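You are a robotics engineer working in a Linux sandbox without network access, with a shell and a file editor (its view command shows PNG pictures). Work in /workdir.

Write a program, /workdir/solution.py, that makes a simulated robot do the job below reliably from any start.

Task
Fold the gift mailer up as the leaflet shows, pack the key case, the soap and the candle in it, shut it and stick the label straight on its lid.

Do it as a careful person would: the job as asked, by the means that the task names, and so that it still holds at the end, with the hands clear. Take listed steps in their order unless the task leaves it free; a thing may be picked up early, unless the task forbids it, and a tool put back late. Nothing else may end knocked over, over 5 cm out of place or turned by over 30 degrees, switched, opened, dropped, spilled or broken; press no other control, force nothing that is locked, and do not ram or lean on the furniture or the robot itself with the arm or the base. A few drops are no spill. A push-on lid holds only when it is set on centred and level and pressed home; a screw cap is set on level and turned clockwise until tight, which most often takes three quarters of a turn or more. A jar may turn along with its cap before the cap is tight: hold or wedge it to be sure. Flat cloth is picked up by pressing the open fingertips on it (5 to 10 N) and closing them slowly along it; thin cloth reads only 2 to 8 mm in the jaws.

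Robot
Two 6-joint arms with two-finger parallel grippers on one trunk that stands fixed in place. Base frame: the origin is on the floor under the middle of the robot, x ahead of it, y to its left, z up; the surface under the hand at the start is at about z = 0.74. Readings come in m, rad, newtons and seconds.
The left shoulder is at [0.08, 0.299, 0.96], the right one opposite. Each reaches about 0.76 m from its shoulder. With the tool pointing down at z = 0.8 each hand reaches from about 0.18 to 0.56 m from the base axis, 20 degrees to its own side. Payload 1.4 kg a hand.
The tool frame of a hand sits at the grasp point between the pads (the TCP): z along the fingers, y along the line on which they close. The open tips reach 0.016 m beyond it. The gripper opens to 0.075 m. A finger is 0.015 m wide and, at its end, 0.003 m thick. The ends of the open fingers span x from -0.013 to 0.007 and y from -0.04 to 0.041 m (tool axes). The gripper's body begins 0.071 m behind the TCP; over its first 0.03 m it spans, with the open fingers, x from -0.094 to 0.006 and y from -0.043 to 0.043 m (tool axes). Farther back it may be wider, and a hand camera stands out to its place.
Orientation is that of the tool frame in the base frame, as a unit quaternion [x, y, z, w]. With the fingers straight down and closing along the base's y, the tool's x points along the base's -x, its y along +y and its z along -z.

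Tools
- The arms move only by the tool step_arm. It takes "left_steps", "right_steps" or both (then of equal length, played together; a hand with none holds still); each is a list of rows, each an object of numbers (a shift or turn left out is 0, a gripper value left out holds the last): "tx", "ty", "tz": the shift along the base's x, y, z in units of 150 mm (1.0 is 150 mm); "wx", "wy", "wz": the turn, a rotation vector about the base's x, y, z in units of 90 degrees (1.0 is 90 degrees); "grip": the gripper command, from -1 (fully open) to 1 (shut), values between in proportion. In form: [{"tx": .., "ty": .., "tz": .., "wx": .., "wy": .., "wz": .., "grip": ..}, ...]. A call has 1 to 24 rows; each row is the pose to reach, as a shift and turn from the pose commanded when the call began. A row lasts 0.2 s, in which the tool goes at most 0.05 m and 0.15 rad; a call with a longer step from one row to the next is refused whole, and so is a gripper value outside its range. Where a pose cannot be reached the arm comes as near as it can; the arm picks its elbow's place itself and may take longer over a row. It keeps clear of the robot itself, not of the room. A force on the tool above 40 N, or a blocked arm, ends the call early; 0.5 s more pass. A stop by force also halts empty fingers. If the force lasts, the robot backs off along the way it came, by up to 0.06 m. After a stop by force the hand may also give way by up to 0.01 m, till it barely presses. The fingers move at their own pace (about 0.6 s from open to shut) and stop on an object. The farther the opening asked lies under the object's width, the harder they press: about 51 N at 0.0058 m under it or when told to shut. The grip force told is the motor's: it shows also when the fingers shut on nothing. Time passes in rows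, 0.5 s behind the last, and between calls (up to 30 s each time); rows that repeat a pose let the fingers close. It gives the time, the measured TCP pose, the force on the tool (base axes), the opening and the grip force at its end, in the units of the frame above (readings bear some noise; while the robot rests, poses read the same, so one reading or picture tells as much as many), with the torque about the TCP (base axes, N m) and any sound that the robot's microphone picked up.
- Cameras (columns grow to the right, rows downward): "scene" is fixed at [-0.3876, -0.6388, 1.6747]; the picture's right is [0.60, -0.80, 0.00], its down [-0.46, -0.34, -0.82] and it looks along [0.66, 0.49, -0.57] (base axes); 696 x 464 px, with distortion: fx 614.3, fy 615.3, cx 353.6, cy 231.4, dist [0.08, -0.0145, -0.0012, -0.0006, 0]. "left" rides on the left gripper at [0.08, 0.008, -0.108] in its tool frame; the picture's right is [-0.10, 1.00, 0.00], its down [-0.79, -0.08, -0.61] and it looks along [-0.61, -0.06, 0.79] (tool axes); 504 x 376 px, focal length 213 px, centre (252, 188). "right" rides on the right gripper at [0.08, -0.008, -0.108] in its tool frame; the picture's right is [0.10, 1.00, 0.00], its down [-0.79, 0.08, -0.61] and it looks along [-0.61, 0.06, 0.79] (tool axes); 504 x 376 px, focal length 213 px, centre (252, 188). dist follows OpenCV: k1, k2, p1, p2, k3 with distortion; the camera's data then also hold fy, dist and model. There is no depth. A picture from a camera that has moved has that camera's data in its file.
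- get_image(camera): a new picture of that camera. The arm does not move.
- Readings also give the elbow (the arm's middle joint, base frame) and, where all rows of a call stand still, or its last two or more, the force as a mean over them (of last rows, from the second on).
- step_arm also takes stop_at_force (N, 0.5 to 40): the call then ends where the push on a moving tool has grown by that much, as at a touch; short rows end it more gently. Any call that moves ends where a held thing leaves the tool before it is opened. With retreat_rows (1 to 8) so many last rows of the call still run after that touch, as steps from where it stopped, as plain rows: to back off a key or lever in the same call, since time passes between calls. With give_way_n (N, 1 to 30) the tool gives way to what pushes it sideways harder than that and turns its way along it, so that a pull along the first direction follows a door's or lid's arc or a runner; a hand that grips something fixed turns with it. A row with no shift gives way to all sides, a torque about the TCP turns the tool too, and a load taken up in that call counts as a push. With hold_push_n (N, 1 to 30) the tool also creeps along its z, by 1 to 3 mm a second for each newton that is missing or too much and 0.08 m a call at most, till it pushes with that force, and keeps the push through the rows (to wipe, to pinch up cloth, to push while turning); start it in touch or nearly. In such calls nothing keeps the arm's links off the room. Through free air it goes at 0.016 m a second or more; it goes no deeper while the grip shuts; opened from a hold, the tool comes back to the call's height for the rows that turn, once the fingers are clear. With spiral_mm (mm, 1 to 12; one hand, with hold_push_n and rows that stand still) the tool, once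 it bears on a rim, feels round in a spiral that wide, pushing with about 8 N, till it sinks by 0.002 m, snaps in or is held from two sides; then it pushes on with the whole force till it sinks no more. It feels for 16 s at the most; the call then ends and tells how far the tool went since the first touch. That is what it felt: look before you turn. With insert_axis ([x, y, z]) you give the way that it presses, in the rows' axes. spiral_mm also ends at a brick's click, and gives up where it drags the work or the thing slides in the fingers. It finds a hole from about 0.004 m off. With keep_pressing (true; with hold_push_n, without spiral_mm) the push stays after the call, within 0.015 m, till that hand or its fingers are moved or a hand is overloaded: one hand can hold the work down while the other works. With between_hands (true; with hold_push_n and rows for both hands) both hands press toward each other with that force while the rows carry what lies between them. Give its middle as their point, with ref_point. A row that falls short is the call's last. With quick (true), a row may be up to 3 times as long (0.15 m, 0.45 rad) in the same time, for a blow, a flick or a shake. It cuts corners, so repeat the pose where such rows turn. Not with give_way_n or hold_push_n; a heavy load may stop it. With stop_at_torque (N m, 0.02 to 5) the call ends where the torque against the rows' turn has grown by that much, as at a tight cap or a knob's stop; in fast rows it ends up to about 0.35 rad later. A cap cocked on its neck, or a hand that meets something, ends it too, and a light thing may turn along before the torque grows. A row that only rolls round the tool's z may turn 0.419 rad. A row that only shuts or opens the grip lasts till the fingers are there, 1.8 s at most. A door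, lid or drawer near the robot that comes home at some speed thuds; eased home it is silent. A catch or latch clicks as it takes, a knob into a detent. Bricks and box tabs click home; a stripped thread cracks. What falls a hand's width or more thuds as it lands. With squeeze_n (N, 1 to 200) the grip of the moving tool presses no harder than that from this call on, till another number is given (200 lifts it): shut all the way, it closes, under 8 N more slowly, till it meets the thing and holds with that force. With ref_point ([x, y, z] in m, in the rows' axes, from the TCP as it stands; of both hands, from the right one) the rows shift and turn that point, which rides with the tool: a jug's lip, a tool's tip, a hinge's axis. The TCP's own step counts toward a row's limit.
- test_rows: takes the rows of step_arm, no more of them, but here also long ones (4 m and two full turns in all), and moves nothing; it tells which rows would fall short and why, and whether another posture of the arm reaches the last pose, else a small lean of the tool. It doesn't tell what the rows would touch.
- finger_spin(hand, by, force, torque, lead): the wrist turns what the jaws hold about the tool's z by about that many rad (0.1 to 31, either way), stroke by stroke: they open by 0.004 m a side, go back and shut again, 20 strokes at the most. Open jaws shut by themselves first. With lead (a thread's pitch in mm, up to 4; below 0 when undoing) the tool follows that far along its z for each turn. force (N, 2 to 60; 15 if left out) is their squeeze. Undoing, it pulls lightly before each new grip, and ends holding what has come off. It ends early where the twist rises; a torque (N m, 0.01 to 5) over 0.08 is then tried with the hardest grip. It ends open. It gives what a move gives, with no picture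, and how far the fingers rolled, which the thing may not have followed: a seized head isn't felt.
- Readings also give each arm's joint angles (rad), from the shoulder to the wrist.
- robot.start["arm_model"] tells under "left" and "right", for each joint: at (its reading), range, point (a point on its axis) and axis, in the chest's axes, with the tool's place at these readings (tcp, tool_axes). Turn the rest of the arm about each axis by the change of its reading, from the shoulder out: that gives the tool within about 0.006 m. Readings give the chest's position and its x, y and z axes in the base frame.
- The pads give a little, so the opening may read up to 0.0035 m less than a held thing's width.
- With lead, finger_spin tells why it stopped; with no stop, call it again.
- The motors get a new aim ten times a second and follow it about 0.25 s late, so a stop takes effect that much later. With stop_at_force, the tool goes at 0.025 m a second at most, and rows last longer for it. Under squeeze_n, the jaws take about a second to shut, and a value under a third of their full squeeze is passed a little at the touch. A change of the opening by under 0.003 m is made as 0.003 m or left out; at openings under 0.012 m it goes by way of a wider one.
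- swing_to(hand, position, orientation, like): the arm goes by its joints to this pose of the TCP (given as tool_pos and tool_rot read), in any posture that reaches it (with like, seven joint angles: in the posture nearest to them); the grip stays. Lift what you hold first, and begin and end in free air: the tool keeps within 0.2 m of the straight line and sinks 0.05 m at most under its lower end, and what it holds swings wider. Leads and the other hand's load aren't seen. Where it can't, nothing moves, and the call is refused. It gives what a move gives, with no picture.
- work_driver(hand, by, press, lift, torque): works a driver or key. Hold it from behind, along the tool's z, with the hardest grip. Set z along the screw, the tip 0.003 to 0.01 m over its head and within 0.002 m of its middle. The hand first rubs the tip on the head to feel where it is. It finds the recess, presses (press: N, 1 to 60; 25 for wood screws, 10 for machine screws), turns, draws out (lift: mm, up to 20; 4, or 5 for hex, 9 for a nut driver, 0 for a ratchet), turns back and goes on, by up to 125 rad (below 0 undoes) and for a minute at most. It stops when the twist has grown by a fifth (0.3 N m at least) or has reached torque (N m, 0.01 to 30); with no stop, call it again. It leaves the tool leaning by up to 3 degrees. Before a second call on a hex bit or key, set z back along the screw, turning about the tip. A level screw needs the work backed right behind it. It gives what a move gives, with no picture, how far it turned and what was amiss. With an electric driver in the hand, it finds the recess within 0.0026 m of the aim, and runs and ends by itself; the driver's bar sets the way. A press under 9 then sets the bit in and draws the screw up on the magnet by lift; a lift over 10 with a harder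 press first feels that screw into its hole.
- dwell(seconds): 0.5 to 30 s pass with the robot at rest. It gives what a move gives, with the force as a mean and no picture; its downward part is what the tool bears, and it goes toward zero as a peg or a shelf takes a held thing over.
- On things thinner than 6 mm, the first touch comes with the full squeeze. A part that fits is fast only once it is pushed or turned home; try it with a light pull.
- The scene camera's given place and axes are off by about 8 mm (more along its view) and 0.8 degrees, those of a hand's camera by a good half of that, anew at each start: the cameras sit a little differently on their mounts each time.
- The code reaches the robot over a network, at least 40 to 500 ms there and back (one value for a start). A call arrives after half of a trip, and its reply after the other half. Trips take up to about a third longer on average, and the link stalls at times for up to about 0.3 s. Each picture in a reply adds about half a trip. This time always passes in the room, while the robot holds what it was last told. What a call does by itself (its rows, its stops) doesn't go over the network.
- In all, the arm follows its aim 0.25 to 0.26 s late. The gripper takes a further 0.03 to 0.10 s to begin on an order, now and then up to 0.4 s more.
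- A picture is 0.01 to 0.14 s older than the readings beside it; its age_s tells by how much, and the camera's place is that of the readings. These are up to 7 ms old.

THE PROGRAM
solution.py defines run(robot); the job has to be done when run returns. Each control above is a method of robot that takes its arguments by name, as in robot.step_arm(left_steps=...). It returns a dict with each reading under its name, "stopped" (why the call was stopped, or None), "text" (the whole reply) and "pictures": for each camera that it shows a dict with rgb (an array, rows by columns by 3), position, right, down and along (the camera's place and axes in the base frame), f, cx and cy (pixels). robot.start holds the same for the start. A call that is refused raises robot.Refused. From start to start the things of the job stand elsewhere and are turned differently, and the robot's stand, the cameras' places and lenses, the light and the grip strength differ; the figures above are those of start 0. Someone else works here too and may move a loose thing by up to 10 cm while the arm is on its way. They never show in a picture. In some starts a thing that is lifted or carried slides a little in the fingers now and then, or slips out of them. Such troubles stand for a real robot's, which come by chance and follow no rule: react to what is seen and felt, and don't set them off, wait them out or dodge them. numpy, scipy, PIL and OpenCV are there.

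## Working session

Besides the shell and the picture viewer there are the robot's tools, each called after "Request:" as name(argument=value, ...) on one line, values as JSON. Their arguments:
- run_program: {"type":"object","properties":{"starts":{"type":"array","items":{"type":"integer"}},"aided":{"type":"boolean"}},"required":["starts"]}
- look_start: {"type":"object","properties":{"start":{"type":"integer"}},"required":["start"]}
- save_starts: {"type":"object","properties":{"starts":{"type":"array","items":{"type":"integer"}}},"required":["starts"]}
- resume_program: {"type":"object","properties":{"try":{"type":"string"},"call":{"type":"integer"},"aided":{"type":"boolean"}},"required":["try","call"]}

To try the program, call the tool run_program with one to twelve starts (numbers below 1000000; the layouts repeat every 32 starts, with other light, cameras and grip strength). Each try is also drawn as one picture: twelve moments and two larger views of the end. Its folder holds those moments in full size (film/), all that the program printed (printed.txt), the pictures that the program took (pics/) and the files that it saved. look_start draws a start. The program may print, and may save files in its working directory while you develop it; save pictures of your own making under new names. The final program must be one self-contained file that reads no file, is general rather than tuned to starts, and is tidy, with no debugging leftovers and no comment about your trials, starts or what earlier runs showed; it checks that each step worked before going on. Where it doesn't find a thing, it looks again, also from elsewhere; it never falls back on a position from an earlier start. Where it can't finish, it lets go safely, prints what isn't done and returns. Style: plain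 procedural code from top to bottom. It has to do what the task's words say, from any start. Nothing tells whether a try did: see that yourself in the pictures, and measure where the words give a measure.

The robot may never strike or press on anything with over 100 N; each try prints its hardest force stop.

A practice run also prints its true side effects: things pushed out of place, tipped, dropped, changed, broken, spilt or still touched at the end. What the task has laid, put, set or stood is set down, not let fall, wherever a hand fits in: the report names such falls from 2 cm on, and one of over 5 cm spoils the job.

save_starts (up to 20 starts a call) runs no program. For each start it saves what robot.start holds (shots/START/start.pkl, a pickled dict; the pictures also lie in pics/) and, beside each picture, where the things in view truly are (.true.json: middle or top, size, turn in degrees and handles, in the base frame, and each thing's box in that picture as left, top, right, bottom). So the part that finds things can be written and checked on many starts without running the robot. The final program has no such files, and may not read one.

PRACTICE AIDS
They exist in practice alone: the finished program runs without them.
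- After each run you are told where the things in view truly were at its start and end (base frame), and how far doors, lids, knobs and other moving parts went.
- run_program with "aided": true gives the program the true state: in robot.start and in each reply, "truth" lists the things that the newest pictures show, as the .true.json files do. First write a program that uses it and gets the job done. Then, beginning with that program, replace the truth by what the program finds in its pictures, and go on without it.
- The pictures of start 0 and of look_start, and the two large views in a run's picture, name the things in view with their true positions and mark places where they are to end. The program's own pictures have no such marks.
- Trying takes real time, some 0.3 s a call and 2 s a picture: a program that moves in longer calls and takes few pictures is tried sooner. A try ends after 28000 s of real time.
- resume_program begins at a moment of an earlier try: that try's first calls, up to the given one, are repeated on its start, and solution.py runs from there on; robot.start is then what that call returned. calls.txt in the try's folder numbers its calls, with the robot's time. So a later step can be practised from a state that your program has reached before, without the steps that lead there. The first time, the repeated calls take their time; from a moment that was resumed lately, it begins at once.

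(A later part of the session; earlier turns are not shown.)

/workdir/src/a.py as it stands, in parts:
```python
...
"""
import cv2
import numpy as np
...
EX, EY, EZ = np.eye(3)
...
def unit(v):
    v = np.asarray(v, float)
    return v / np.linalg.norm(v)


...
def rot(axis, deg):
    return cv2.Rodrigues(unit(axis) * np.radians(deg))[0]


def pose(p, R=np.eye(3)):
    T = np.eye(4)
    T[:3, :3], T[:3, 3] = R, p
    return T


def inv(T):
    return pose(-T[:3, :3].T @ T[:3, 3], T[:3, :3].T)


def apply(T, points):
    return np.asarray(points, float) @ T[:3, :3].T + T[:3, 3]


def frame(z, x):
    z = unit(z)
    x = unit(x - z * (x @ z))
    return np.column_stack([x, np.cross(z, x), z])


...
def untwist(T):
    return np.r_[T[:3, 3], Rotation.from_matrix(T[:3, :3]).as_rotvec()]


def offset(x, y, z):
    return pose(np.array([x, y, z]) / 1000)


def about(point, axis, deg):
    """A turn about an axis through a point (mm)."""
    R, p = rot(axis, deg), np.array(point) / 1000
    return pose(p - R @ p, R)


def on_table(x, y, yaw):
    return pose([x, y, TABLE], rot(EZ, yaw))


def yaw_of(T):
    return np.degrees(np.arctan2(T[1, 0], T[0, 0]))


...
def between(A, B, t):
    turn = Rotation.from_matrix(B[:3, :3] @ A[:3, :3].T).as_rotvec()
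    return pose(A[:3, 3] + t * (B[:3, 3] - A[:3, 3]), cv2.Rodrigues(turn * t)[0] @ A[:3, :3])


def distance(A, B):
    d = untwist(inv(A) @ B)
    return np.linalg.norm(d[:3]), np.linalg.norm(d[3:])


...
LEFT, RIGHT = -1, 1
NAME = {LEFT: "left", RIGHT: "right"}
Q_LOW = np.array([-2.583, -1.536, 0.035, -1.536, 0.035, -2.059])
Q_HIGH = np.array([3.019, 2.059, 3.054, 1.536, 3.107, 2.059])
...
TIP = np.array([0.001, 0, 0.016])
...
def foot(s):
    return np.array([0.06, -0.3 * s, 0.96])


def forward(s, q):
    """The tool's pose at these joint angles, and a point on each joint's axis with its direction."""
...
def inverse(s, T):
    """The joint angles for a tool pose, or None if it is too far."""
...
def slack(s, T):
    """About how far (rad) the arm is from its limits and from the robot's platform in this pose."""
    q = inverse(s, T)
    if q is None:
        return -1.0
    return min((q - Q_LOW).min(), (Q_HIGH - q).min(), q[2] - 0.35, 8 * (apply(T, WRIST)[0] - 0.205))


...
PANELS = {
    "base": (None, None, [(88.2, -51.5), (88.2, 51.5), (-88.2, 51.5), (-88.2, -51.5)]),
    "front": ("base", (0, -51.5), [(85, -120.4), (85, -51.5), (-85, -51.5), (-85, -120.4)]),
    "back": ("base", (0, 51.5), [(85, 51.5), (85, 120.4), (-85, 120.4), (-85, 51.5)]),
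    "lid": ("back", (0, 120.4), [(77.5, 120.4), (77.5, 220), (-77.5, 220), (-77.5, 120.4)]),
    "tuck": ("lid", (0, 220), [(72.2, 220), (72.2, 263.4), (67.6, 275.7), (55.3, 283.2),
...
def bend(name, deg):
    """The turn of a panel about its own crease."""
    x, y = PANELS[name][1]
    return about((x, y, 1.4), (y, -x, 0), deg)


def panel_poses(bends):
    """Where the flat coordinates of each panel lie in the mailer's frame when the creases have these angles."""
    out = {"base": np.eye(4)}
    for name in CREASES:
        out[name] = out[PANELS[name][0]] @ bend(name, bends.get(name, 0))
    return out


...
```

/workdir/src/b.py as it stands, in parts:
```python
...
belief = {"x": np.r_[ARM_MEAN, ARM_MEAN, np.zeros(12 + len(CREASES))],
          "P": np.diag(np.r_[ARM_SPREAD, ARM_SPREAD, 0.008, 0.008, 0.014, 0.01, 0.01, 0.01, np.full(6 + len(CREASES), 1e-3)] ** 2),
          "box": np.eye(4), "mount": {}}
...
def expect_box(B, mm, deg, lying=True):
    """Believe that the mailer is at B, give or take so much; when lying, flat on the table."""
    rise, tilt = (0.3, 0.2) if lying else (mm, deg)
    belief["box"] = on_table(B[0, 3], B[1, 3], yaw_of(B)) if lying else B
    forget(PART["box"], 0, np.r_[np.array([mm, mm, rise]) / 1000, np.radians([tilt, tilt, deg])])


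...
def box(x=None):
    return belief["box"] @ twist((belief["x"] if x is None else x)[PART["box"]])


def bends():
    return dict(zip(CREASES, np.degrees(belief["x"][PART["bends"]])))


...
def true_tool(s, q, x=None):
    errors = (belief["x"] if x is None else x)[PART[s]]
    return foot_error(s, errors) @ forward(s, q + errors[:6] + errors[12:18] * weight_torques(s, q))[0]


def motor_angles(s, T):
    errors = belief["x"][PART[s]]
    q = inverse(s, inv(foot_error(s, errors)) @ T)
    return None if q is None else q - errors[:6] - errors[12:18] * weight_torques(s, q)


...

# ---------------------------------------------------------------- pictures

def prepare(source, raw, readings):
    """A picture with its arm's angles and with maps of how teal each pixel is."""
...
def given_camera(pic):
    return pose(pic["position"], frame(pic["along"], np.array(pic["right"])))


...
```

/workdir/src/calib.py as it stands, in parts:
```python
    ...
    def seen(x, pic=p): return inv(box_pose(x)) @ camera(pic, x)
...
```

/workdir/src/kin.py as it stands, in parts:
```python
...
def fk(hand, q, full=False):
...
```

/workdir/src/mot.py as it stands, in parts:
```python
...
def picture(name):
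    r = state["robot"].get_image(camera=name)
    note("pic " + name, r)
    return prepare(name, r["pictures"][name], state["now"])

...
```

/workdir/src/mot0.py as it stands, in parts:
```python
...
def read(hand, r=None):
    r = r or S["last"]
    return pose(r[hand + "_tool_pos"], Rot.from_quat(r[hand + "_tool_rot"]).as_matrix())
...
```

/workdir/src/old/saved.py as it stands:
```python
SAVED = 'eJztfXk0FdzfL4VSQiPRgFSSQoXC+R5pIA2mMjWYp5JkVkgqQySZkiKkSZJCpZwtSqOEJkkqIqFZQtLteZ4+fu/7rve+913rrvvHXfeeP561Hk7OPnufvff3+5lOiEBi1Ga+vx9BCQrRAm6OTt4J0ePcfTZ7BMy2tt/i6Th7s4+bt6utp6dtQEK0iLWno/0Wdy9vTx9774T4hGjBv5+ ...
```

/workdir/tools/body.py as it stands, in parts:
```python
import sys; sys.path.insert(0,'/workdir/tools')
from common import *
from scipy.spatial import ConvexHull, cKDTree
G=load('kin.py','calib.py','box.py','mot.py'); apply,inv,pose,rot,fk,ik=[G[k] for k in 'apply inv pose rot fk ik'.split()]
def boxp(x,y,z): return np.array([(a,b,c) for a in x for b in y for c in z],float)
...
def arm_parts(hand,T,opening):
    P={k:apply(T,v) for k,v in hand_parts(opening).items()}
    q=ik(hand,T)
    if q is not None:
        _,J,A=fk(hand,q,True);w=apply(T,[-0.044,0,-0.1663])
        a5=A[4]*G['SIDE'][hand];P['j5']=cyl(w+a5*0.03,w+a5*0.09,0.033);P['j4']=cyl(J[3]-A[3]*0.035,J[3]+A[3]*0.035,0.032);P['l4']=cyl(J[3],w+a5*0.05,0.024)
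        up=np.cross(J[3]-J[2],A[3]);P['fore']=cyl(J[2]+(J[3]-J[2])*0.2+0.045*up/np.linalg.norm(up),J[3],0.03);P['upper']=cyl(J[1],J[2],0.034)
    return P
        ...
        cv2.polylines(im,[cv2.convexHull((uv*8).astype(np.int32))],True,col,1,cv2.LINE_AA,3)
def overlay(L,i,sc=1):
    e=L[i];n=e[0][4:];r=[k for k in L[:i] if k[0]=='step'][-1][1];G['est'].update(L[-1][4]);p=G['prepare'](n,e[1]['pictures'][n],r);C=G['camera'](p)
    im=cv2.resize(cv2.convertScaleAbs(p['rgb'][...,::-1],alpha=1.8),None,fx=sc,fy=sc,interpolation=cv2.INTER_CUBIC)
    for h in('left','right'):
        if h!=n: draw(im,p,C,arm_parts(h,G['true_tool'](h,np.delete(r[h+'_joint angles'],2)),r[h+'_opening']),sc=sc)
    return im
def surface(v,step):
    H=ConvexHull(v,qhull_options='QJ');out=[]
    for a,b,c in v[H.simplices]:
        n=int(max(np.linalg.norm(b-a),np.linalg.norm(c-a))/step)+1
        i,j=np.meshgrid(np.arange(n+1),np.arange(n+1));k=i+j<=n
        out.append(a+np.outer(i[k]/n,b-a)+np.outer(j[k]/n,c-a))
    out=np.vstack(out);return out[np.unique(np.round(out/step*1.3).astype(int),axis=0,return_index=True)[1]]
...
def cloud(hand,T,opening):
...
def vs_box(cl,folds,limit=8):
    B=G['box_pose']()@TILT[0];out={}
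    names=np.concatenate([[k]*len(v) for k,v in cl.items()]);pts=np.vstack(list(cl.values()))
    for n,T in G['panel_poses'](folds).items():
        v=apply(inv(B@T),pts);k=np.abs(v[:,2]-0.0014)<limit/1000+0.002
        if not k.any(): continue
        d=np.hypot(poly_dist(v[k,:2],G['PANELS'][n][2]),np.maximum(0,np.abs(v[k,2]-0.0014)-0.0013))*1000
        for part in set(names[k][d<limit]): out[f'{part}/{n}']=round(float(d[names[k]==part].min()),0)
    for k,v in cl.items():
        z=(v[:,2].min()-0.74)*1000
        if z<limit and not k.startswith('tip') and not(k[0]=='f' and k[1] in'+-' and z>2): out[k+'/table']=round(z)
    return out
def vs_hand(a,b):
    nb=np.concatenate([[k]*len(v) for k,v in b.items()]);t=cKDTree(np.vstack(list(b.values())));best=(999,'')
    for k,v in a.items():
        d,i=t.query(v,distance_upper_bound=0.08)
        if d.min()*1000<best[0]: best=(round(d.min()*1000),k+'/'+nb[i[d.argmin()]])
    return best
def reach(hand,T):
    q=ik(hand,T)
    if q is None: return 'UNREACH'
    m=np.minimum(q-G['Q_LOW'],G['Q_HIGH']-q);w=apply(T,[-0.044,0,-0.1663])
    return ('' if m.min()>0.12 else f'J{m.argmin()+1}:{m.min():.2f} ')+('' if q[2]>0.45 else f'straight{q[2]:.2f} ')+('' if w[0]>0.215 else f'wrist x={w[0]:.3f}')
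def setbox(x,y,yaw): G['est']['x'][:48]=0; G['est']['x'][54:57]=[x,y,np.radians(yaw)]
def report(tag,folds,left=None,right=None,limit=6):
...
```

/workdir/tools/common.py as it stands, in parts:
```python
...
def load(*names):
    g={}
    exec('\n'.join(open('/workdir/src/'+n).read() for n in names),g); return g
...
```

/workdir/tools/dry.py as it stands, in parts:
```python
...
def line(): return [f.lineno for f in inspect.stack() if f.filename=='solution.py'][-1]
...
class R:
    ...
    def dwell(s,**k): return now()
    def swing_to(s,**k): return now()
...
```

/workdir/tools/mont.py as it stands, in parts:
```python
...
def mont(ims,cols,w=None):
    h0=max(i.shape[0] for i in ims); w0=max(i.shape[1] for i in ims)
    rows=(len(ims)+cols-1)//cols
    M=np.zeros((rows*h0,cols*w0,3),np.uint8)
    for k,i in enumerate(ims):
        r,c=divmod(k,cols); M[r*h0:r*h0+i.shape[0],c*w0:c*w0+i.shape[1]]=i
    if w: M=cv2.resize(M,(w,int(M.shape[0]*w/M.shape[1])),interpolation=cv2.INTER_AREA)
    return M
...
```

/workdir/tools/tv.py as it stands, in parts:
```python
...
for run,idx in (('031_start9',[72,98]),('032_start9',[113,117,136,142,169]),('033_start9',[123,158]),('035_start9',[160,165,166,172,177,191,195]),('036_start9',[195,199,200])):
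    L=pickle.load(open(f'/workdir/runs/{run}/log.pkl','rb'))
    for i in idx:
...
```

View /workdir/tmp/m.png

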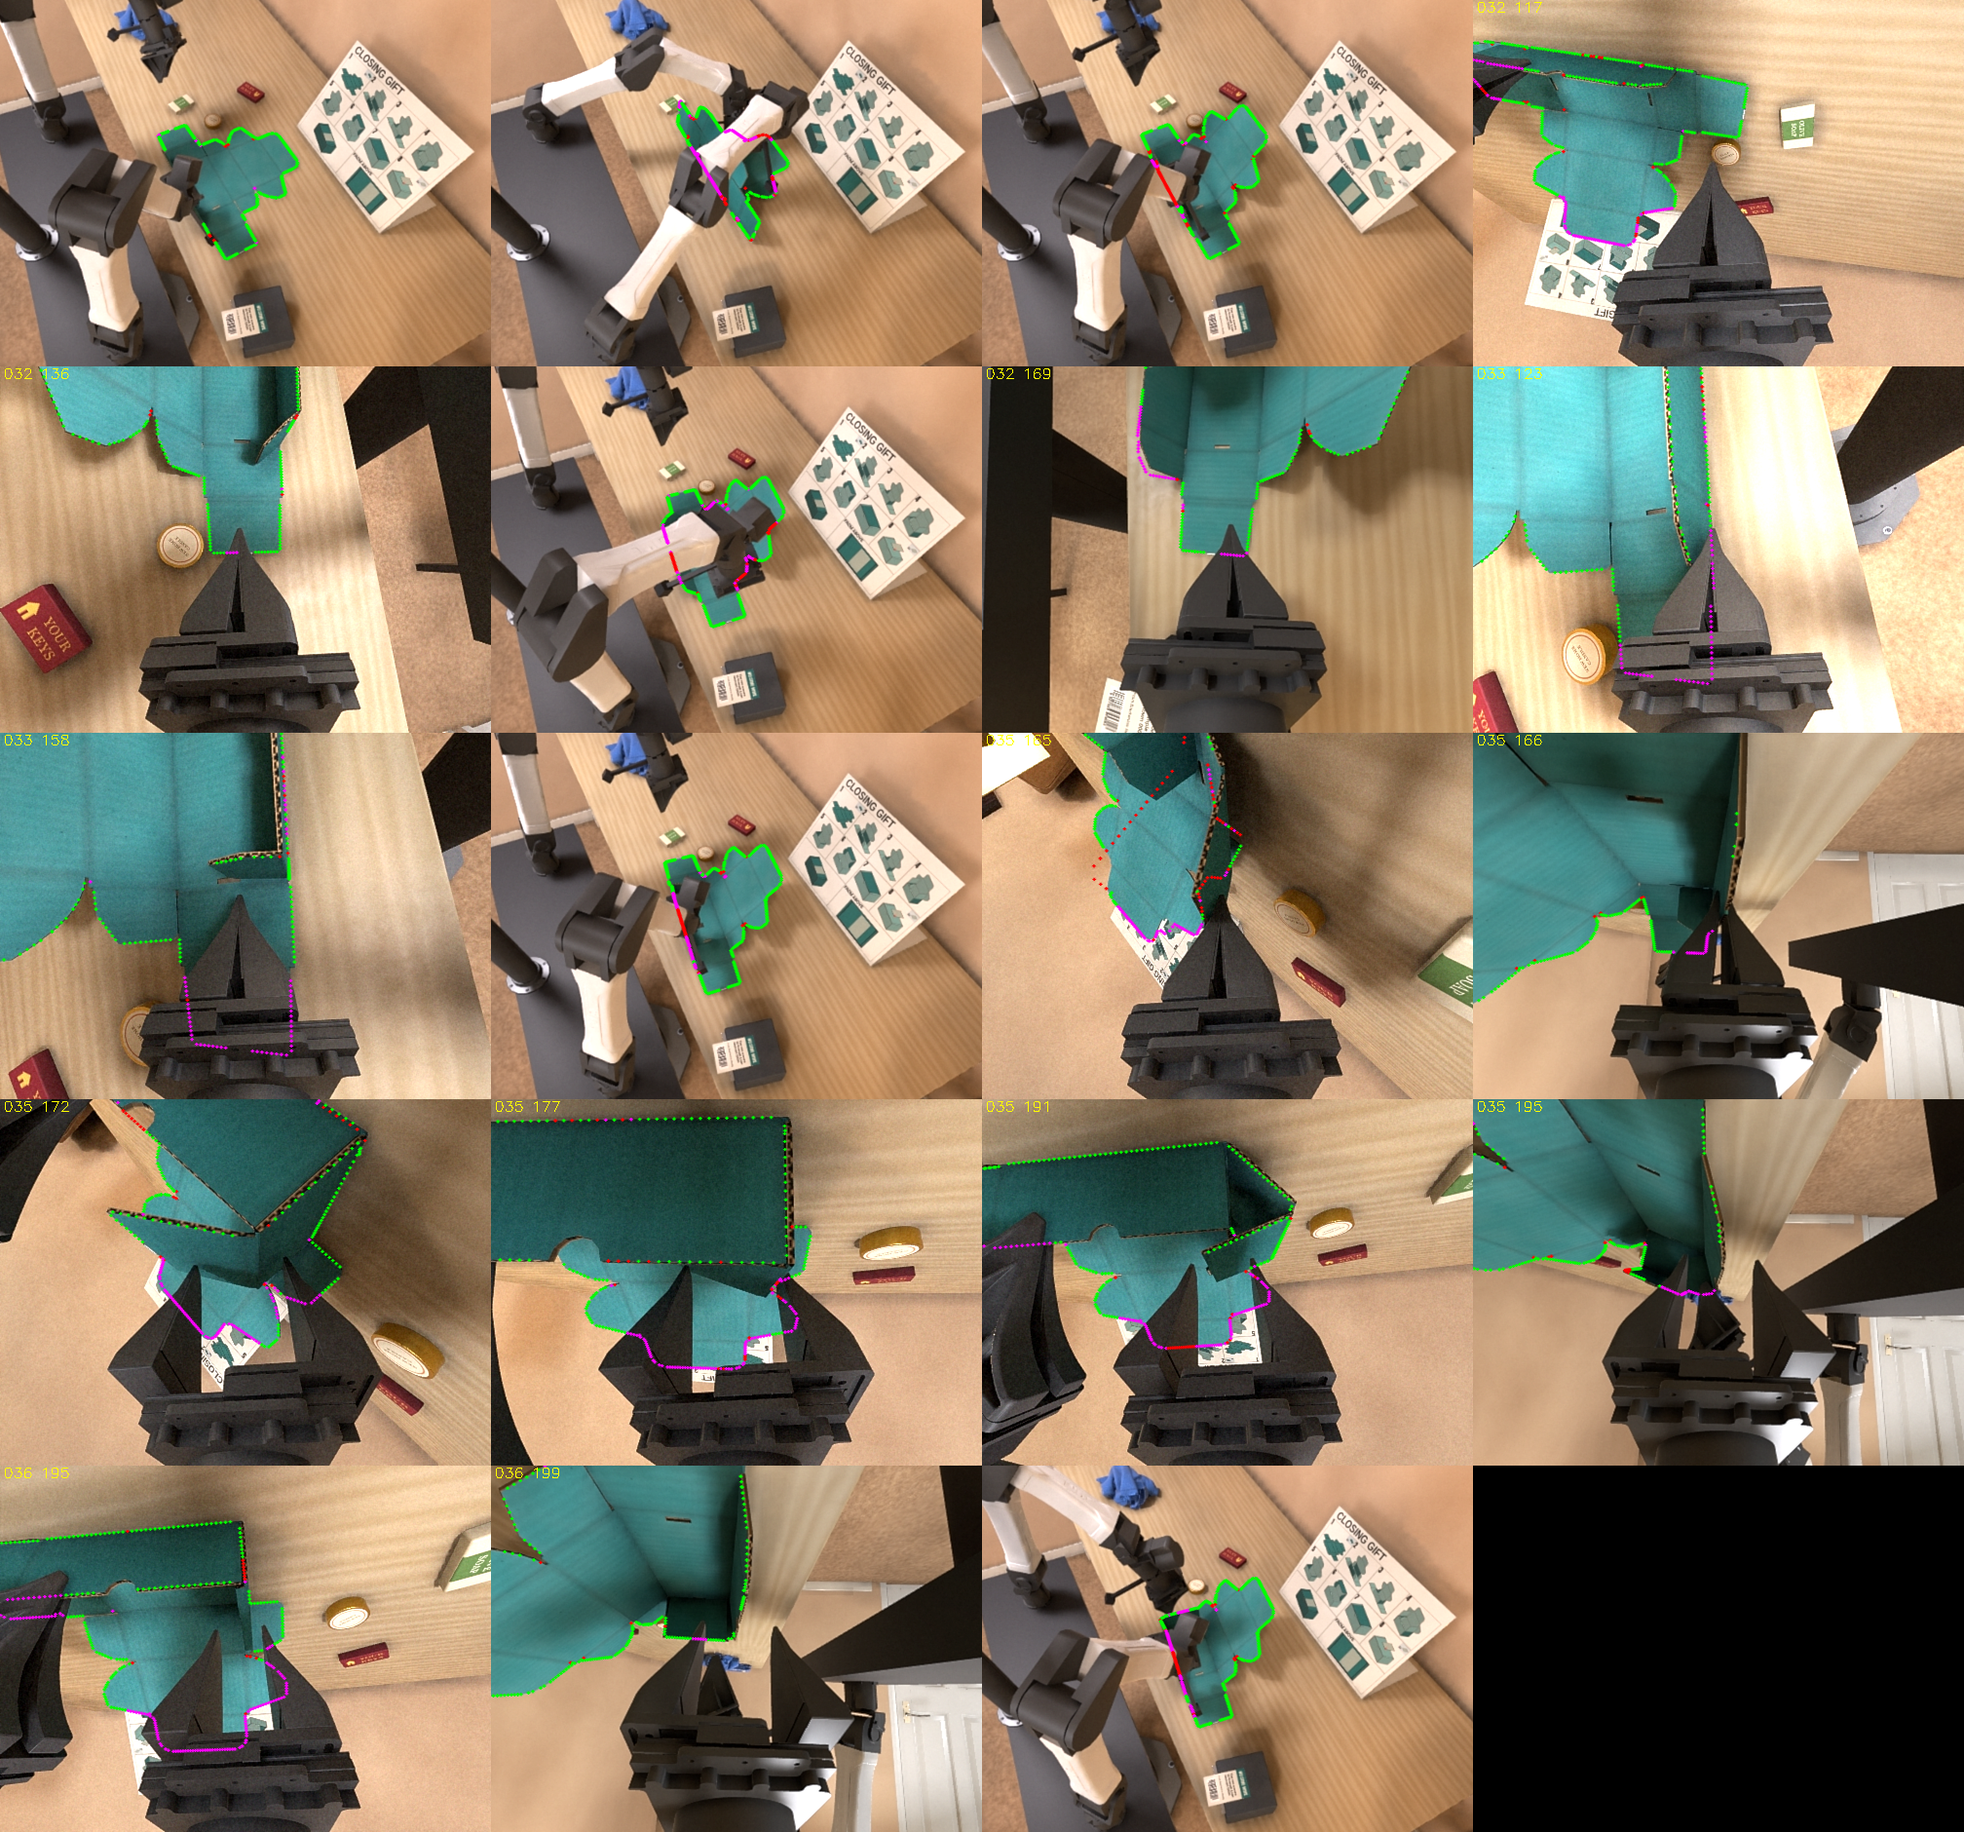

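```bash
cd /workdir/src; cat > c.py <<'E'

# ---------------------------------------------------------------- moving and looking

class Trouble(Exception):
    """A step did not work."""


state = {"robot": None, "now": None, "aim": {}, "jaws": {LEFT: 75, RIGHT: 75}, "heard": ""}


def begin(robot):
    state["robot"], state["now"] = robot, robot.start
    for s, word in NAME.items():
        state["aim"][s] = reading(s)
        belief["mount"][s] = inv(reading(s)) @ given_camera(robot.start["pictures"][word])


def reading(s):
    now = state["now"]
    return pose(now[NAME[s] + "_tool_pos"], Rotation.from_quat(now[NAME[s] + "_tool_rot"]).as_matrix())


def where(s):
    return true_tool(s, inverse(s, reading(s)))


def aimed(s):
    return true_tool(s, inverse(s, state["aim"][s]))


def opening(s):
    return 1000 * state["now"][NAME[s] + "_opening"]


def force(s):
    return np.array(state["now"][NAME[s] + "_wrist_force"])


def tip(T):
    return apply(T, TIP)


def raised(T, mm):
    return offset(0, 0, mm) @ T


def backed(T, mm):
    return T @ offset(0, 0, -mm)


def hand(s, at, cam, lean=0, tilt=0, point=(1, 0, 16)):
    """The pose that puts a point of the hand at a place (both mm), told for the right hand and mirrored for the left.

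    The camera's side faces the azimuth cam; the hand leans toward that side, then tilts toward its -y finger.
    """
    R = frame(-EZ, rot(EZ, cam) @ EX) @ rot(EX, tilt) @ rot(EY, -lean)
    return np.diag([s, 1, 1, 1]) @ pose((np.array(at) - R @ point) / 1000, R) @ np.diag([1, s, 1, 1])


def command_for(s, T):
    q = motor_angles(s, T)
    if q is None or (q < Q_LOW - 0.15).any() or (q > Q_HIGH + 0.15).any():
        raise Trouble(f"the {NAME[s]} hand cannot reach {np.round(tip(T), 2)}")
    return forward(s, np.clip(q, Q_LOW, Q_HIGH))[0]


def row(s, command, jaws):
    now = state["aim"][s]
    shift = (command[:3, 3] - now[:3, 3]) / 0.15
    turn = Rotation.from_matrix(command[:3, :3] @ now[:3, :3].T).as_rotvec() / (np.pi / 2)
    values = [*shift, *turn, np.clip(1 - jaws / 37.5, -1, 1)]
    return dict(zip(("tx", "ty", "tz", "wx", "wy", "wz", "grip"), map(float, values)))


def play(paths, **options):
    """Run equally long lists of (command, opening), one for each hand that moves."""
    while next(iter(paths.values())):
        rows = {NAME[s] + "_steps": [row(s, *step) for step in path[:24]] for s, path in paths.items()}
        reply = state["now"] = state["robot"].step_arm(**rows, **options)
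        state["heard"] += str(reply.get("heard", ""))
        stop = reply["stopped"] and re.search(r"row (\d+)", reply["text"])
        done = min(int(stop.group(1)) if stop else 24, len(next(iter(rows.values()))))
        for s, path in paths.items():
            state["aim"][s], state["jaws"][s] = path[done - 1]
            if reply["stopped"]:
                state["aim"][s] = reading(s)
        if reply["stopped"] and "left the tool" not in reply["stopped"]:
            raise Trouble(reply["stopped"])
        paths = {s: path[done:] for s, path in paths.items()}
        if reply["stopped"]:
            again = {s: (path[0][0] if path else state["aim"][s], state["jaws"][s]) for s, path in paths.items()}
            paths = {s: [(between(state["aim"][s], again[s][0], t), again[s][1]) for t in (0.3, 0.6)] + path for s, path in paths.items()}


def move(ways, step=30, turn=7, **options):
    """Move the hands in step through waypoints, each a pose or (pose, opening), in rows of so many mm and degrees."""
    at = {s: (aimed(s), state["jaws"][s]) for s in ways}
    paths = {s: [] for s in ways}
    for k in range(max(map(len, ways.values()))):
        to = {s: way[min(k, len(way) - 1)] for s, way in ways.items()}
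        to = {s: w if isinstance(w, tuple) else (w, at[s][1]) for s, w in to.items()}
        far, wide = np.max([distance(at[s][0], to[s][0]) for s in ways], 0)
        n = max(1, int(np.ceil(max(1000 * far / step, np.degrees(wide) / turn))))
        for s in ways:
            paths[s] += [(command_for(s, between(at[s][0], to[s][0], t)), at[s][1] + t * (to[s][1] - at[s][1]))
                         for t in np.arange(1, n + 1) / n]
        at = to
    play(paths, **options)


def go(s, *way, **options):
    move({s: way}, **options)


def travel(s, *way, jaws=None):
    """Go through free air by the joints, which never asks for a posture that the arm cannot take."""
    q, path = inverse(s, state["aim"][s]), []
    for T in way:
        goal = inverse(s, command_for(s, T))
        fine = [forward(s, q + t * (goal - q))[0] for t in np.linspace(0, 1, 9)]
        far, wide = 8 * np.max([distance(A, B) for A, B in zip(fine, fine[1:])], 0)
        n = max(1, int(np.ceil(max(far / 0.04, wide / 0.135))))
        path += [(forward(s, q + t * (goal - q))[0], state["jaws"][s] if jaws is None else jaws) for t in np.arange(1, n + 1) / n]
        q = goal
    play({s: path})


def set_jaws(s, mm, **options):
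    play({s: [(state["aim"][s], mm)]}, **options)


def wait(seconds):
    state["now"] = state["robot"].dwell(seconds=seconds)


def resync(s, T):
    """Go to T by an absolute command, after a call in which the robot has shifted the command by itself."""
    C = command_for(s, T)
    state["now"] = state["robot"].swing_to(hand=NAME[s], position=C[:3, 3].tolist(),
                                           orientation=Rotation.from_matrix(C[:3, :3]).as_quat().tolist())
    state["aim"][s] = C


def settle(s, T, times=2):
    """Correct the command until the fingertips stand where T has them, in spite of the joints' friction."""
    for _ in range(times):
        miss = tip(T) - tip(where(s))
        if np.linalg.norm(miss) > 0.001:
            go(s, pose(0.9 * miss) @ aimed(s))


def feel_down(s, depth, push=4):
    """Lower the hand in small steps until something bears it."""
    for _ in range(int(depth / 3) + 1):
        go(s, raised(aimed(s), -3))
        if tip(where(s))[2] - tip(aimed(s))[2] > 0.002 and force(s)[2] > push:
            return True
    return False


def picture(source):
    name = NAME.get(source, source)
    return prepare(source, state["robot"].get_image(camera=name)["pictures"][name], state["now"])


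def look(*sources):
    """Update the belief about the mailer from these cameras; True if any of them saw it as expected."""
    return max(fit_box(picture(source)) for source in sources) > 0

E
sed -i 's/^import cv2$/import re\n\nimport cv2/' a.py
cat > dev.py <<'E'

# ---- development only
import pickle, copy, base64, zlib, time as _time
LOG = []; DEV = {"tf": {}, "D": np.eye(4), "n0": 0}
np.set_printoptions(precision=1, suppress=True, linewidth=200)
TN = {"base": "", "front": " front wall", "back": " back wall", "lid": " lid", "tuck": " tuck flap"}
TC = {"base": (0, 0), "front": (0, -86), "back": (0, 86), "lid": (0, 170.3), "tuck": (0, 251)}
for _n, _s in (("left", -1), ("right", 1)):
    for _a, _b, _c in (("back ear", "back ear", (107.6, 84.6)), ("front ear", "front ear", (107.6, -84.6)), ("inner", "inner wall", (197.85, 0)), ("wing", "lid wing", (102.2, 170)), ("outer", "outer wall", (122.9, 0)), ("top", "wall top", (160.9, 0))):
        TN[_n + " " + _a] = f" {_n} {_b}"; TC[_n + " " + _a] = (_c[0] * _s, _c[1])
def snap(): return copy.deepcopy(({k: v for k, v in state.items() if k not in ("robot", "now")}, belief, DEV))
class Spy:
    def __init__(self, robot): self.r = robot; self.start = robot.start; self.Refused = robot.Refused
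    def __getattr__(self, name):
        def call(**k):
            r = getattr(self.r, name)(**k); LOG.append([name, dict(r), k.get("camera"), None])
            if r.get("stopped"): print("STOP", calls(), r["stopped"][:60])
            if "heard" in r["text"]: print("HEARD", calls(), r.get("heard"))
            if r.get("truth"): DEV["truth"] = r["truth"]; true_state()
            return r
        return call
def calls(): return DEV["n0"] + len(LOG)
_fit_box = fit_box
def fit_box(pic, start=None):
    before = snap(); share = _fit_box(pic, start)
    if LOG: LOG[-1][3] = (pic.get("fit"), share, before, pic.get("q"))
    if not share: print("NOFIT", calls())
    return share
MARKS = {}
def mark(name):
    wait(0.5); MARKS[name] = (calls(), snap()); print("MARK", name, calls())
def save(): pickle.dump((LOG, MARKS, DEV["n0"]), open("log.pkl", "wb"))
def restore(robot):
    n, (st, b, d) = pickle.loads(zlib.decompress(base64.b64decode(SAVED)))
    state.update(st, robot=Spy(robot), now=robot.start); belief.update(b); DEV.update(d, n0=n)
def true_state():
    t = {k["name"]: k for k in DEV.get("truth", [])}; F = DEV["tf"]; seen = []
    for n in TN:
        k = t.get("gift mailer" + TN[n])
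        if k and "now" in k: F[n] = k["now"]
        if k and (n == "base" or PANELS[n][0] in seen): seen.append(n)
    DEV["fresh"] = [n for n in TN if "gift mailer" + TN[n] in t]
    if len(seen) < 3: return None, F
    P = panel_poses(F)
    A = np.array([apply(P[n], [TC[n][0] / 1000, TC[n][1] / 1000, 0.0013]) for n in seen]); B = np.array([t["gift mailer" + TN[n]]["centre"] for n in seen])
    R = Rotation.align_vectors(B - B.mean(0), A - A.mean(0))[0].as_matrix()
    return DEV["D"] @ pose(B.mean(0) - R @ A.mean(0), R), F
def ab(n): return "".join(w[0] for w in n.split()) if " " in n else n[:2]
def tell(tag="", est=True):
    B, F = true_state(); b = bends()
    d = "?" if B is None else "%.0f %.0f %.0f|%.0f %.0f %.0f" % (*(untwist(inv(box()) @ B) * np.repeat([1000, 57.3], 3)),)
    print(tag, "[%s]" % d, " ".join("%s=%.0f%s" % (ab(n), v, "/%.0f" % b[n] if est and abs(b[n] - v) > 3 else "") for n, v in F.items() if n in DEV["fresh"] and (abs(v) > 2.5 or abs(b[n]) > 4)))
def ang(*names):
    true_state(); print("<" + " ".join("%.0f" % DEV["tf"].get(n, 0) + "?" * (n not in DEV["fresh"]) for n in names) + ">", end=" ")
def brief(s, point=(1, 0, 16)):
    p = apply(inv(box()) @ where(s), np.array(point) * [1, s, 1] / 1000) * 1000
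    print("(%.0f %.0f %.0f|%.0f %.0f %.0f)" % (*p, *(box()[:3, :3] @ force(s))), end=" ")
def align():
    DEV["D"] = np.eye(4); B = true_state()[0]
    if B is not None: DEV["D"] = on_table(box()[0, 3], box()[1, 3], yaw_of(box())) @ inv(on_table(B[0, 3], B[1, 3], yaw_of(B)))
E
cd ../tools; cat > ck.py <<'E'
import sys,pickle,base64,zlib,glob
run=glob.glob(f'/workdir/runs/{sys.argv[1]}*')[0];L,M,_=pickle.load(open(run+'/log.pkl','rb'))
open('/workdir/src/saved.py','w').write('SAVED = %r\n'%base64.b64encode(zlib.compress(pickle.dumps(M[sys.argv[2]]))).decode());print(run.split('/')[-1],'call',M[sys.argv[2]][0])
E
cat > pics.py <<'E'
import sys,pickle,cv2,glob
sys.path.insert(0,'/workdir/tools')
from mont import mont
# usage: pics.py RUN cols scale [crop x0,y0,x1,y1|-] idx...   (idx into the run's pictures, or cN = call number; none = all)
L,M,n0=pickle.load(open(glob.glob(f'/workdir/runs/{sys.argv[1]}*')[0]+'/log.pkl','rb'));cols=int(sys.argv[2]);sc=float(sys.argv[3]);crop=sys.argv[4]
ims=[];by={}
for i,e in enumerate(L):
    if e[0]=='get_image':
        im=cv2.convertScaleAbs(e[1]['pictures'][e[2]]['rgb'][...,::-1],alpha=1.3).copy();x0=y0=0
        if crop!='-': x0,y0,x1,y1=map(int,crop.split(','));im=im[y0:y1,x0:x1]
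        elif e[2]=='scene' and len([k for k in L if k[2] in('left','right')]): x0,y0=96,44;im=im[44:420,96:600]
        im=cv2.resize(im,None,fx=sc,fy=sc,interpolation=cv2.INTER_CUBIC if sc>1 else cv2.INTER_AREA)
        if e[3] and e[3][0]:
            for p,f,fr in zip(*e[3][0][:3]): cv2.circle(im,(int((p[0]-x0+.5)*8*sc-4),int((p[1]-y0+.5)*8*sc-4)),6,(0,255,0) if f else (0,0,255) if fr else (255,0,255),-1,cv2.LINE_AA,3)
        cv2.putText(im,f'{len(ims)}:{n0+i+1} {e[2][0]}'+(' %.2f'%e[3][1] if e[3] else ''),(3,12),0,0.45,(0,255,255),1);by['c%d'%(n0+i+1)]=im;ims.append(im)
print(len(ims),'pictures')
if sys.argv[5:]: ims=[by[k] if k[0]=='c' else ims[int(k)] for k in sys.argv[5:]]
cv2.imwrite('/workdir/tmp/m.png',mont(ims,cols))
E
python3 - <<'E'
s=open('body.py').read()
s=s.replace("G=load('kin.py','calib.py','box.py','mot.py'); apply,inv,pose,rot,fk,ik=[G[k] for k in 'apply inv pose rot fk ik'.split()]","G=load('a.py','b.py','c.py'); globals().update({k:v for k,v in G.items() if not k.startswith('__')}); ik=inverse")
s=s.replace("fk(hand,q,True)","forward(hand,q)").replace("G['SIDE'][hand]","-hand").replace("G['box_pose']()@TILT[0]","box()")
a=s.index('def overlay');b=s.index('def surface');s=s[:a]+s[b:]
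s=s[:s.index('def setbox')]+'''def setbox(B): belief['x'][:48]=0; expect_box(B,1,1,False)
def rep(tag,folds,*hs,limit=6):
    cl=[cloud(s,T,o/1000) for s,T,o in hs];out=f'{tag}:'
    for (s,T,o),c in zip(hs,cl): out+=f' {NAME[s][0].upper()}[{reach(s,T)} '+' '.join(f'{k}={d:.0f}' for k,d in sorted(vs_box(c,folds,limit).items()))+']'
    if len(cl)==2: out+=' gap %s %s'%vs_hand(*cl)
    print(out)
def sk(folds,*hs,views=((0,-89),(-90,0),(180,0)),S=1.1,w=520,h=400,c=None):
    B=box();ims=[];c=B[:3,3]+[0,0,0.1] if c is None else c
    for az,el in views:
        f=np.array([np.cos(np.radians(el))*np.cos(np.radians(az)),np.cos(np.radians(el))*np.sin(np.radians(az)),np.sin(np.radians(el))]);r=unit(np.cross(f,[0,0,1]));d=np.cross(f,r)
        U=lambda v:(np.c_[(v-c)@r,(v-c)@d]*1000*S+[w/2,h/2]);items=[]
        for n,T in panel_poses(folds).items():
            v=apply(B@T,np.c_[np.array(PANELS[n][2])/1000,np.full(len(PANELS[n][2]),0.0014)]);items.append((v,(190,190,90)))
        for s,T,o in hs: items+=[(k,(150,150,255) if s<0 else (150,230,150)) for k in arm_parts(s,T,o/1000).values()]
        im=np.full((h,w,3),255,'u1')
        if el==0: y=int(U(np.array([[0,0,.74]]))[0,1]);cv2.line(im,(0,y),(w,y),(0,120,200))
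        for v,col in sorted(items,key=lambda k:-(k[0]@f).mean()):
            H=cv2.convexHull((U(v)*8).astype(np.int32));o=im.copy();cv2.fillPoly(o,[H],col,cv2.LINE_AA,3);im=cv2.addWeighted(o,.6,im,.4,0);cv2.polylines(im,[H],True,(60,60,60),1,cv2.LINE_AA,3)
        ims.append(im)
    return ims
def lowest(s,T,o=0): return min(v[:,2].min() for k,v in arm_parts(s,T,o/1000).items())*1000-740
'''
open('body.py','w').write(s)
E
cat > /workdir/tmp/s1.py <<'E'
import sys; sys.path.insert(0,'/workdir/tools')
from body import *
import itertools
res=[]
gR=hand(1,(50,-99.5,1.4),0,42,90)
for yaw,pitch,x,y,z,(cam,lean,tl),roll in itertools.product((-90,-75,-60,-45),(15,30,45,60),(.36,.40,.44),(-.02,.04),(110,150,190),((-90,-20,-90),(-90,-40,-90),(90,35,90)),(0,15)):
    B=raised(on_table(x,y,yaw),z)@about((0,0,0),(-1,0,0),pitch)@about((0,0,0),(0,1,0),roll)
    if apply(B,[0.055,.283,0])[2]<0.765: continue
    gL=hand(-1,(85,178,1.3),cam,lean,tl)
    sR=slack(1,B@gR); Ts=[B@bend('back',b)@gL for b in (0,40,80,120,155)]
    sL=min(slack(-1,T) for T in Ts+[backed(Ts[0],60)])
    if min(sR,sL)>0.1 and lowest(-1,Ts[0],70)>25: res.append((round(min(sR,sL),2),round(sR,2),round(sL,2),yaw,pitch,x,y,z,cam,lean,roll))
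res.sort(reverse=True)
for r in res[:25]: print(r)
print(len(res))
E
python3 /workdir/tmp/s1.py
```

```text
0
```

```bash
cd /workdir; cat > tmp/s0.py <<'E'
import sys; sys.path.insert(0,'/workdir/tools')
from body import *
O=load('old/kin.py')
q=np.array([.3,.4,1.2,.5,1.2,.4])
for s in(-1,1): print(np.abs(forward(s,q)[0]-O['fk'](NAME[s],q)).max(), inverse(s,forward(s,q)[0]))
gR=hand(1,(50,-99.5,1.4),0,42,90)
for yaw,pitch in((-75,45),(-75,25),(-60,30),(-90,30)):
  B=raised(on_table(.40,.02,yaw),170)@about((0,0,0),(-1,0,0),pitch)
  print(yaw,pitch,apply(B,[0,.283,0]),inverse(1,B@gR),reach(1,B@gR))
  for cam,lean in((-90,-20),(90,35),(-90,10)):
    gL=hand(-1,(85,178,1.3),cam,lean,-90)
    for b in(0,50,100,155): T=B@bend('back',b)@gL;print('  ',cam,lean,b,tip(T),T[:3,2],inverse(-1,T),reach(-1,T))
E
python3 tmp/s0.py
```

```text
1.1102230246251565e-16 [0.3 0.4 1.2 0.5 1.2 0.4]
1.1102230246251565e-16 [0.3 0.4 1.2 0.5 1.2 0.4]
-75 45 [0.59 0.07 0.71] [ 0.61 -0.32  2.41  0.11  1.11 -1.29] 
   -90 -20 0 [0.5  0.13 0.79] [ 0.01 -0.97  0.24] None UNREACH
   -90 -20 50 [0.54 0.14 0.89] [-0.09 -1.   -0.03] None UNREACH
   -90 -20 100 [0.48 0.13 0.98] [ 0.05 -0.96 -0.28] [ 0.01  0.64  1.32  0.97  0.29 -0.71] 
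   -90 -20 155 [0.37 0.1  0.99] [ 0.36 -0.88 -0.32] [ 0.24 -0.3   2.45 -0.05  0.7  -0.79] 
   90 35 0 [0.5  0.13 0.79] [-0.6   0.69  0.41] None UNREACH
   90 35 50 [0.54 0.14 0.89] [-0.76  0.64 -0.05] None UNREACH
   90 35 100 [0.48 0.13 0.98] [-0.53  0.71 -0.47] None UNREACH
   90 35 155 [0.37 0.1  0.99] [-0.02  0.84 -0.54] None UNREACH
   -90 10 0 [0.5  0.13 0.79] [ 0.37 -0.92 -0.12] [-0.05  1.24  1.89 -1.21  0.36  2.01] J6:0.04 
   -90 10 50 [0.54 0.14 0.89] [ 0.42 -0.91  0.02] [-0.07  1.    1.87 -1.34  0.37  1.52] 
   -90 10 100 [0.48 0.13 0.98] [ 0.35 -0.93  0.14] [-0.04  0.65  2.16 -1.66  0.36  1.01] J4:-0.12 
   -90 10 155 [0.37 0.1  0.99] [ 0.2  -0.97  0.16] [ 0.08  0.37  2.68 -2.03  0.32  0.17] J4:-0.49 
-75 25 [0.65 0.09 0.79] [ 0.71 -0.37  2.86 -0.58  1.25 -1.38] wrist x=0.204
   -90 -20 0 [0.53 0.14 0.84] [-0.06 -0.99  0.14] None UNREACH
   -90 -20 50 [0.53 0.14 0.94] [-0.06 -0.99 -0.14] None UNREACH
   -90 -20 100 [0.46 0.12 1.01] [ 0.16 -0.93 -0.33] [ 0.05  0.28  1.68  0.62  0.4  -0.7 ] 
   -90 -20 155 [0.35 0.09 0.99] [ 0.46 -0.85 -0.26] [ 0.39 -0.5   2.72 -0.31  0.91 -0.94] 
   90 35 0 [0.53 0.14 0.84] [-0.71  0.66  0.24] None UNREACH
   90 35 50 [0.53 0.14 0.94] [-0.71  0.66 -0.24] None UNREACH
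   90 35 100 [0.46 0.12 1.01] [-0.36  0.75 -0.55] None UNREACH
   90 35 155 [0.35 0.09 0.99] [ 0.14  0.89 -0.44] None UNREACH
   -90 10 0 [0.53 0.14 0.84] [ 0.41 -0.91 -0.07] [-0.06  1.12  1.82 -1.16  0.36  1.81] 
   -90 10 50 [0.53 0.14 0.94] [ 0.41 -0.91  0.07] [-0.06  0.84  1.91 -1.39  0.36  1.33] 
   -90 10 100 [0.46 0.12 1.01] [ 0.3  -0.94  0.17] [-0.01  0.48  2.29 -1.74  0.34  0.77] J4:-0.20 
   -90 10 155 [0.35 0.09 0.99] [ 0.15 -0.98  0.13] [ 0.12  0.34  2.82 -2.05  0.3  -0.26] J4:-0.52 
-60 30 [0.61 0.14 0.77] [ 0.39 -0.27  2.62 -0.18  0.72 -1.68] 
   -90 -20 0 [0.49 0.17 0.82] [ 0.21 -0.96  0.17] [-0.12  1.69  1.22 -2.38  0.2   3.11] J6:-1.05 
   -90 -20 50 [0.5  0.18 0.93] [ 0.19 -0.97 -0.12] [-0.13  0.74  1.59  0.34  0.13  0.15] J5:0.10 
   -90 -20 100 [0.43 0.14 1.  ] [ 0.37 -0.87 -0.32] [ 0.03  0.03  2.08  0.15  0.53 -0.24] 
   -90 -20 155 [0.33 0.08 0.99] [ 0.64 -0.72 -0.28] [ 0.67 -0.58  2.73 -0.3   1.41 -0.69] wrist x=0.204
   90 35 0 [0.49 0.17 0.82] [-0.84  0.46  0.29] None UNREACH
   90 35 50 [0.5  0.18 0.93] [-0.88  0.44 -0.2 ] None UNREACH
   90 35 100 [0.43 0.14 1.  ] [-0.58  0.61 -0.54] None UNREACH
   90 35 155 [0.33 0.08 0.99] [-0.12  0.87 -0.47] None UNREACH
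   -90 10 0 [0.49 0.17 0.82] [ 0.62 -0.78 -0.09] [-0.11  1.1   2.2  -1.57  0.57  1.95] J4:-0.03 
   -90 10 50 [0.5  0.18 0.93] [ 0.63 -0.77  0.06] [-0.12  0.71  2.29 -1.55  0.57  1.32] J4:-0.01 
   -90 10 100 [0.43 0.14 1.  ] [ 0.54 -0.82  0.16] [-0.01  0.27  2.6  -1.59  0.6   0.6 ] J4:-0.06 
   -90 10 155 [0.33 0.08 0.99] [ 0.41 -0.9   0.14] [ 0.34  0.05  3.01 -1.69  0.77 -0.47] J4:-0.16 
-90 30 [0.65 0.02 0.77] [ 1.02 -0.34  2.72 -0.43  1.77 -1.12] wrist x=0.171
   -90 -20 0 [0.55 0.11 0.82] [-0.3  -0.94  0.17] None UNREACH
   -90 -20 50 [0.56 0.11 0.93] [-0.32 -0.94 -0.12] None UNREACH
   -90 -20 100 [0.49 0.11 1.  ] [-0.12 -0.94 -0.32] [ 0.08  0.91  0.69  1.66  0.33 -1.32] J4:-0.13 
   -90 -20 155 [0.37 0.11 0.99] [ 0.2  -0.94 -0.28] [ 0.15 -0.21  2.41  0.06  0.45 -1.28] 
   90 35 0 [0.55 0.11 0.82] [-0.5   0.82  0.29] None UNREACH
   90 35 50 [0.56 0.11 0.93] [-0.54  0.82 -0.2 ] None UNREACH
   90 35 100 [0.49 0.1  1.  ] [-0.2   0.82 -0.54] None UNREACH
   90 35 155 [0.37 0.1  0.99] [ 0.33  0.82 -0.47] [0.93 1.16 0.52 2.24 2.42 0.06] J4:-0.70 
   -90 10 0 [0.55 0.11 0.82] [ 0.15 -0.98 -0.09] [ 0.02  1.27  1.38 -0.6   0.19  1.61] 
   -90 10 50 [0.56 0.11 0.93] [ 0.16 -0.98  0.06] [ 0.01  1.11  1.42 -1.29  0.19  1.54] 
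   -90 10 100 [0.49 0.11 1.  ] [ 0.06 -0.98  0.16] [ 0.02  0.88  1.72 -2.16  0.18  1.48] J4:-0.62 
   -90 10 155 [0.37 0.11 0.99] [-0.1  -0.98  0.14] [0.03 0.78 2.04 2.98 0.16 1.44] J4:-1.44 
```

```bash
cd /workdir; cat > tools/opt.py <<'E'
import numpy as np
def cem(f,x0,sd,n=60,it=40,seed=0):
    rng=np.random.default_rng(seed);m=np.array(x0,float);C=np.diag(np.square(sd));best=(f(m),m)
    for k in range(it):
        X=rng.multivariate_normal(m,C,n);v=np.array([f(x) for x in X]);i=np.argsort(-v)[:n//5]
        if v[i[0]]>best[0]: best=(v[i[0]],X[i[0]])
        D=X[i]-m;C=0.7*C+0.3*D.T@D/len(i);m=X[i].mean(0)
    return best
E
cat > tmp/s1.py <<'E'
import sys; sys.path.insert(0,'/workdir/tools')
from body import *
from opt import cem
def BP(p): return raised(on_table(p[0],p[1],p[3]),p[2])@about((0,0,0),(0,1,0),p[5])@about((0,0,0),(-1,0,0),p[4])
pts={n:np.c_[o,np.zeros(len(o))] for n,o in zip(PANELS,OUTLINES)}
FL={b:np.vstack([apply(T,pts[n]) for n,T in panel_poses({'back':b}).items()]) for b in(0,50,100,155)}
def sl(s,T):
    q=inverse(s,T)
    if q is None: return -1-np.linalg.norm(apply(T,WRIST)-foot(s))
    return min(slack(s,T),q[4]-0.2,2.94-q[4])
def f(x,cam,tl,show=False):
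    gR=hand(1,(50,-99.5,1.4),0,42,90);gL=hand(-1,(85,178,1.3),cam,x[12],tl);v=[]
    for b in FL:
        B=between(BP(x[:6]),BP(x[6:12]),b/155);T=B@bend('back',b)@gL;P=apply(B,FL[b])
        w=[sl(1,B@gR),sl(-1,T),(P[:,2].min()-0.765)*10,(0.70-P[:,0].max())*10,(P[:,0].min()-0.17)*10,np.maximum(P[:,1]+0.15,P[:,2]-0.82).min()*10]
        if b==0: w.append(sl(-1,backed(T,60)))
        v+=w
        if show: print(b,np.array(w),inverse(1,B@gR),inverse(-1,T))
    v.append((-10-x[12])/30 if cam==-90 else (x[12]-25)/30)
    return min(v)
for cam,tl,l0 in((-90,-90,-25),(90,90,40)):
    v,x=cem(lambda x:f(x,cam,tl),[.4,0,220,-65,25,25,.42,0,200,-65,45,25,l0],[.03,.04,30,15,15,15]*2+[8],it=35)
    print(cam,v,x);f(x,cam,tl,True)
E
time python3 tmp/s1.py
```

```text
-90 0.21324051963030174 [  0.34   0.05 234.8  -58.17  35.37  34.11   0.48   0.14 173.47 -54.98  37.73  22.53 -16.4 ]
0 [0.22 0.22 0.4  1.82 0.5  0.47 0.21] [ 0.32 -0.1   2.84 -1.21  0.42 -0.7 ] [-0.36  0.47  1.92  0.88  0.42  0.6 ]
50 [0.24 0.21 0.5  0.53 0.88 0.41] [ 0.36  0.09  2.61 -1.03  0.44 -0.86] [-0.2   0.7   1.07  1.32  0.58  0.  ]
100 [0.26 0.36 0.42 0.7  1.25 0.57] [ 0.4   0.26  2.36 -0.82  0.46 -1.  ] [-0.02  0.46  1.08  1.18  0.8  -0.44]
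155 [0.28 0.91 0.34 0.7  1.67 0.86] [ 0.43  0.45  2.06 -0.57  0.48 -1.16] [ 0.21 -0.16  2.    0.45  1.11 -0.94]
90 -0.0803577455004057 [  0.38   0.13 117.19 -28.97  11.88   8.85   0.3    0.12 210.67 -70.88  61.8  -14.21  29.97]
0 [-0.06 -0.08  0.26  0.97 -0.08  1.24 -0.07] [ 0.38  0.74  2.31 -1.13  0.14 -1.66] [-0.67  0.97  2.08  1.4   0.12  2.09]
50 [ 0.39 -0.02  0.77  1.12 -0.03  0.82] [ 0.56  0.1   2.49 -0.45  0.59 -1.62] [-0.55  0.61  1.95  1.35  0.36  2.08]
100 [0.32 0.24 1.1  1.91 0.13 0.88] [ 0.85 -0.16  2.21  0.2   1.08 -1.35] [-0.46  0.31  2.04  1.3   0.44  1.7 ]
155 [0.05 0.12 0.9  2.99 0.36 1.25] [ 1.11  0.1   1.52  0.89  1.47 -1.01] [-0.53 -0.    2.43  1.24  0.32  0.97]
real	0m15.945s
user	0m16.094s
sys	0m0.044s
```

```bash
cd /workdir; python3 - <<'E'
s=open('tmp/s1.py').read()
s=s.replace("(85,178,1.3)","(85,192,1.3)").replace("v.append((-10-x[12])/30 if cam==-90 else (x[12]-25)/30)","v.append((8-x[12])/20)")
s=s[:s.index('for cam,tl,l0')]+'''
for fixed in(1,0):
    g=(lambda x:np.r_[x[:6],x[:6],x[12]]) if fixed else (lambda x:x)
    v,x=cem(lambda x:f(g(x),-90,-90),[.4,0.08,210,-58,35,28,.44,0.1,190,-55,38,25,-5],[.03,.04,30,15,15,15]*2+[8],it=45)
    print(v,g(x));f(g(x),-90,-90,True)
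'''
open('tmp/s1.py','w').write(s)
E
python3 tmp/s1.py; python3 tools/layouts.py 2>&1 | head -40
```

```text
0.40106628261057226 [  0.39   0.1  246.68 -61.27  35.79  34.46   0.39   0.1  246.68 -61.27  35.79  34.46  -0.04]
0 [0.4  0.41 0.5  1.32 1.02 0.58 0.4 ] [ 0.46  0.02  2.64 -1.13  0.6  -0.7 ] [-0.4   0.48  1.72  0.8   0.61  0.8 ]
50 [0.4  0.46 0.69 0.48 1.02 0.58] [ 0.46  0.02  2.64 -1.13  0.6  -0.7 ] [-0.21  0.53  1.16  1.06  0.66  0.24]
100 [0.4  0.47 0.69 1.14 1.02 0.58] [ 0.46  0.02  2.64 -1.13  0.6  -0.7 ] [ 0.05  0.27  1.15  1.07  0.79 -0.29]
155 [0.4  0.57 0.69 1.94 1.02 0.58] [ 0.46  0.02  2.64 -1.13  0.6  -0.7 ] [ 0.43 -0.29  1.77  0.8   1.05 -0.91]
0.3989011554329907 [  0.39   0.11 240.95 -60.51  36.46  34.5    0.41   0.09 234.7  -68.53  45.97  26.42  -0.05]
0 [0.4  0.41 0.43 1.39 0.98 0.58 0.4 ] [ 0.47  0.06  2.62 -1.13  0.6  -0.7 ] [-0.44  0.48  1.75  0.8   0.61  0.77]
50 [0.41 0.4  0.66 0.41 1.13 0.61] [ 0.46 -0.02  2.56 -0.88  0.61 -0.78] [-0.23  0.6   1.17  1.03  0.6   0.24]
100 [0.43 0.44 0.71 0.93 1.28 0.7 ] [ 0.46 -0.07  2.48 -0.65  0.63 -0.85] [-0.03  0.38  1.15  1.02  0.64 -0.3 ]
155 [0.46 0.52 0.77 1.86 1.44 0.72] [ 0.46 -0.09  2.38 -0.42  0.66 -0.93] [ 0.2  -0.19  1.8   0.7   0.72 -0.93]
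```

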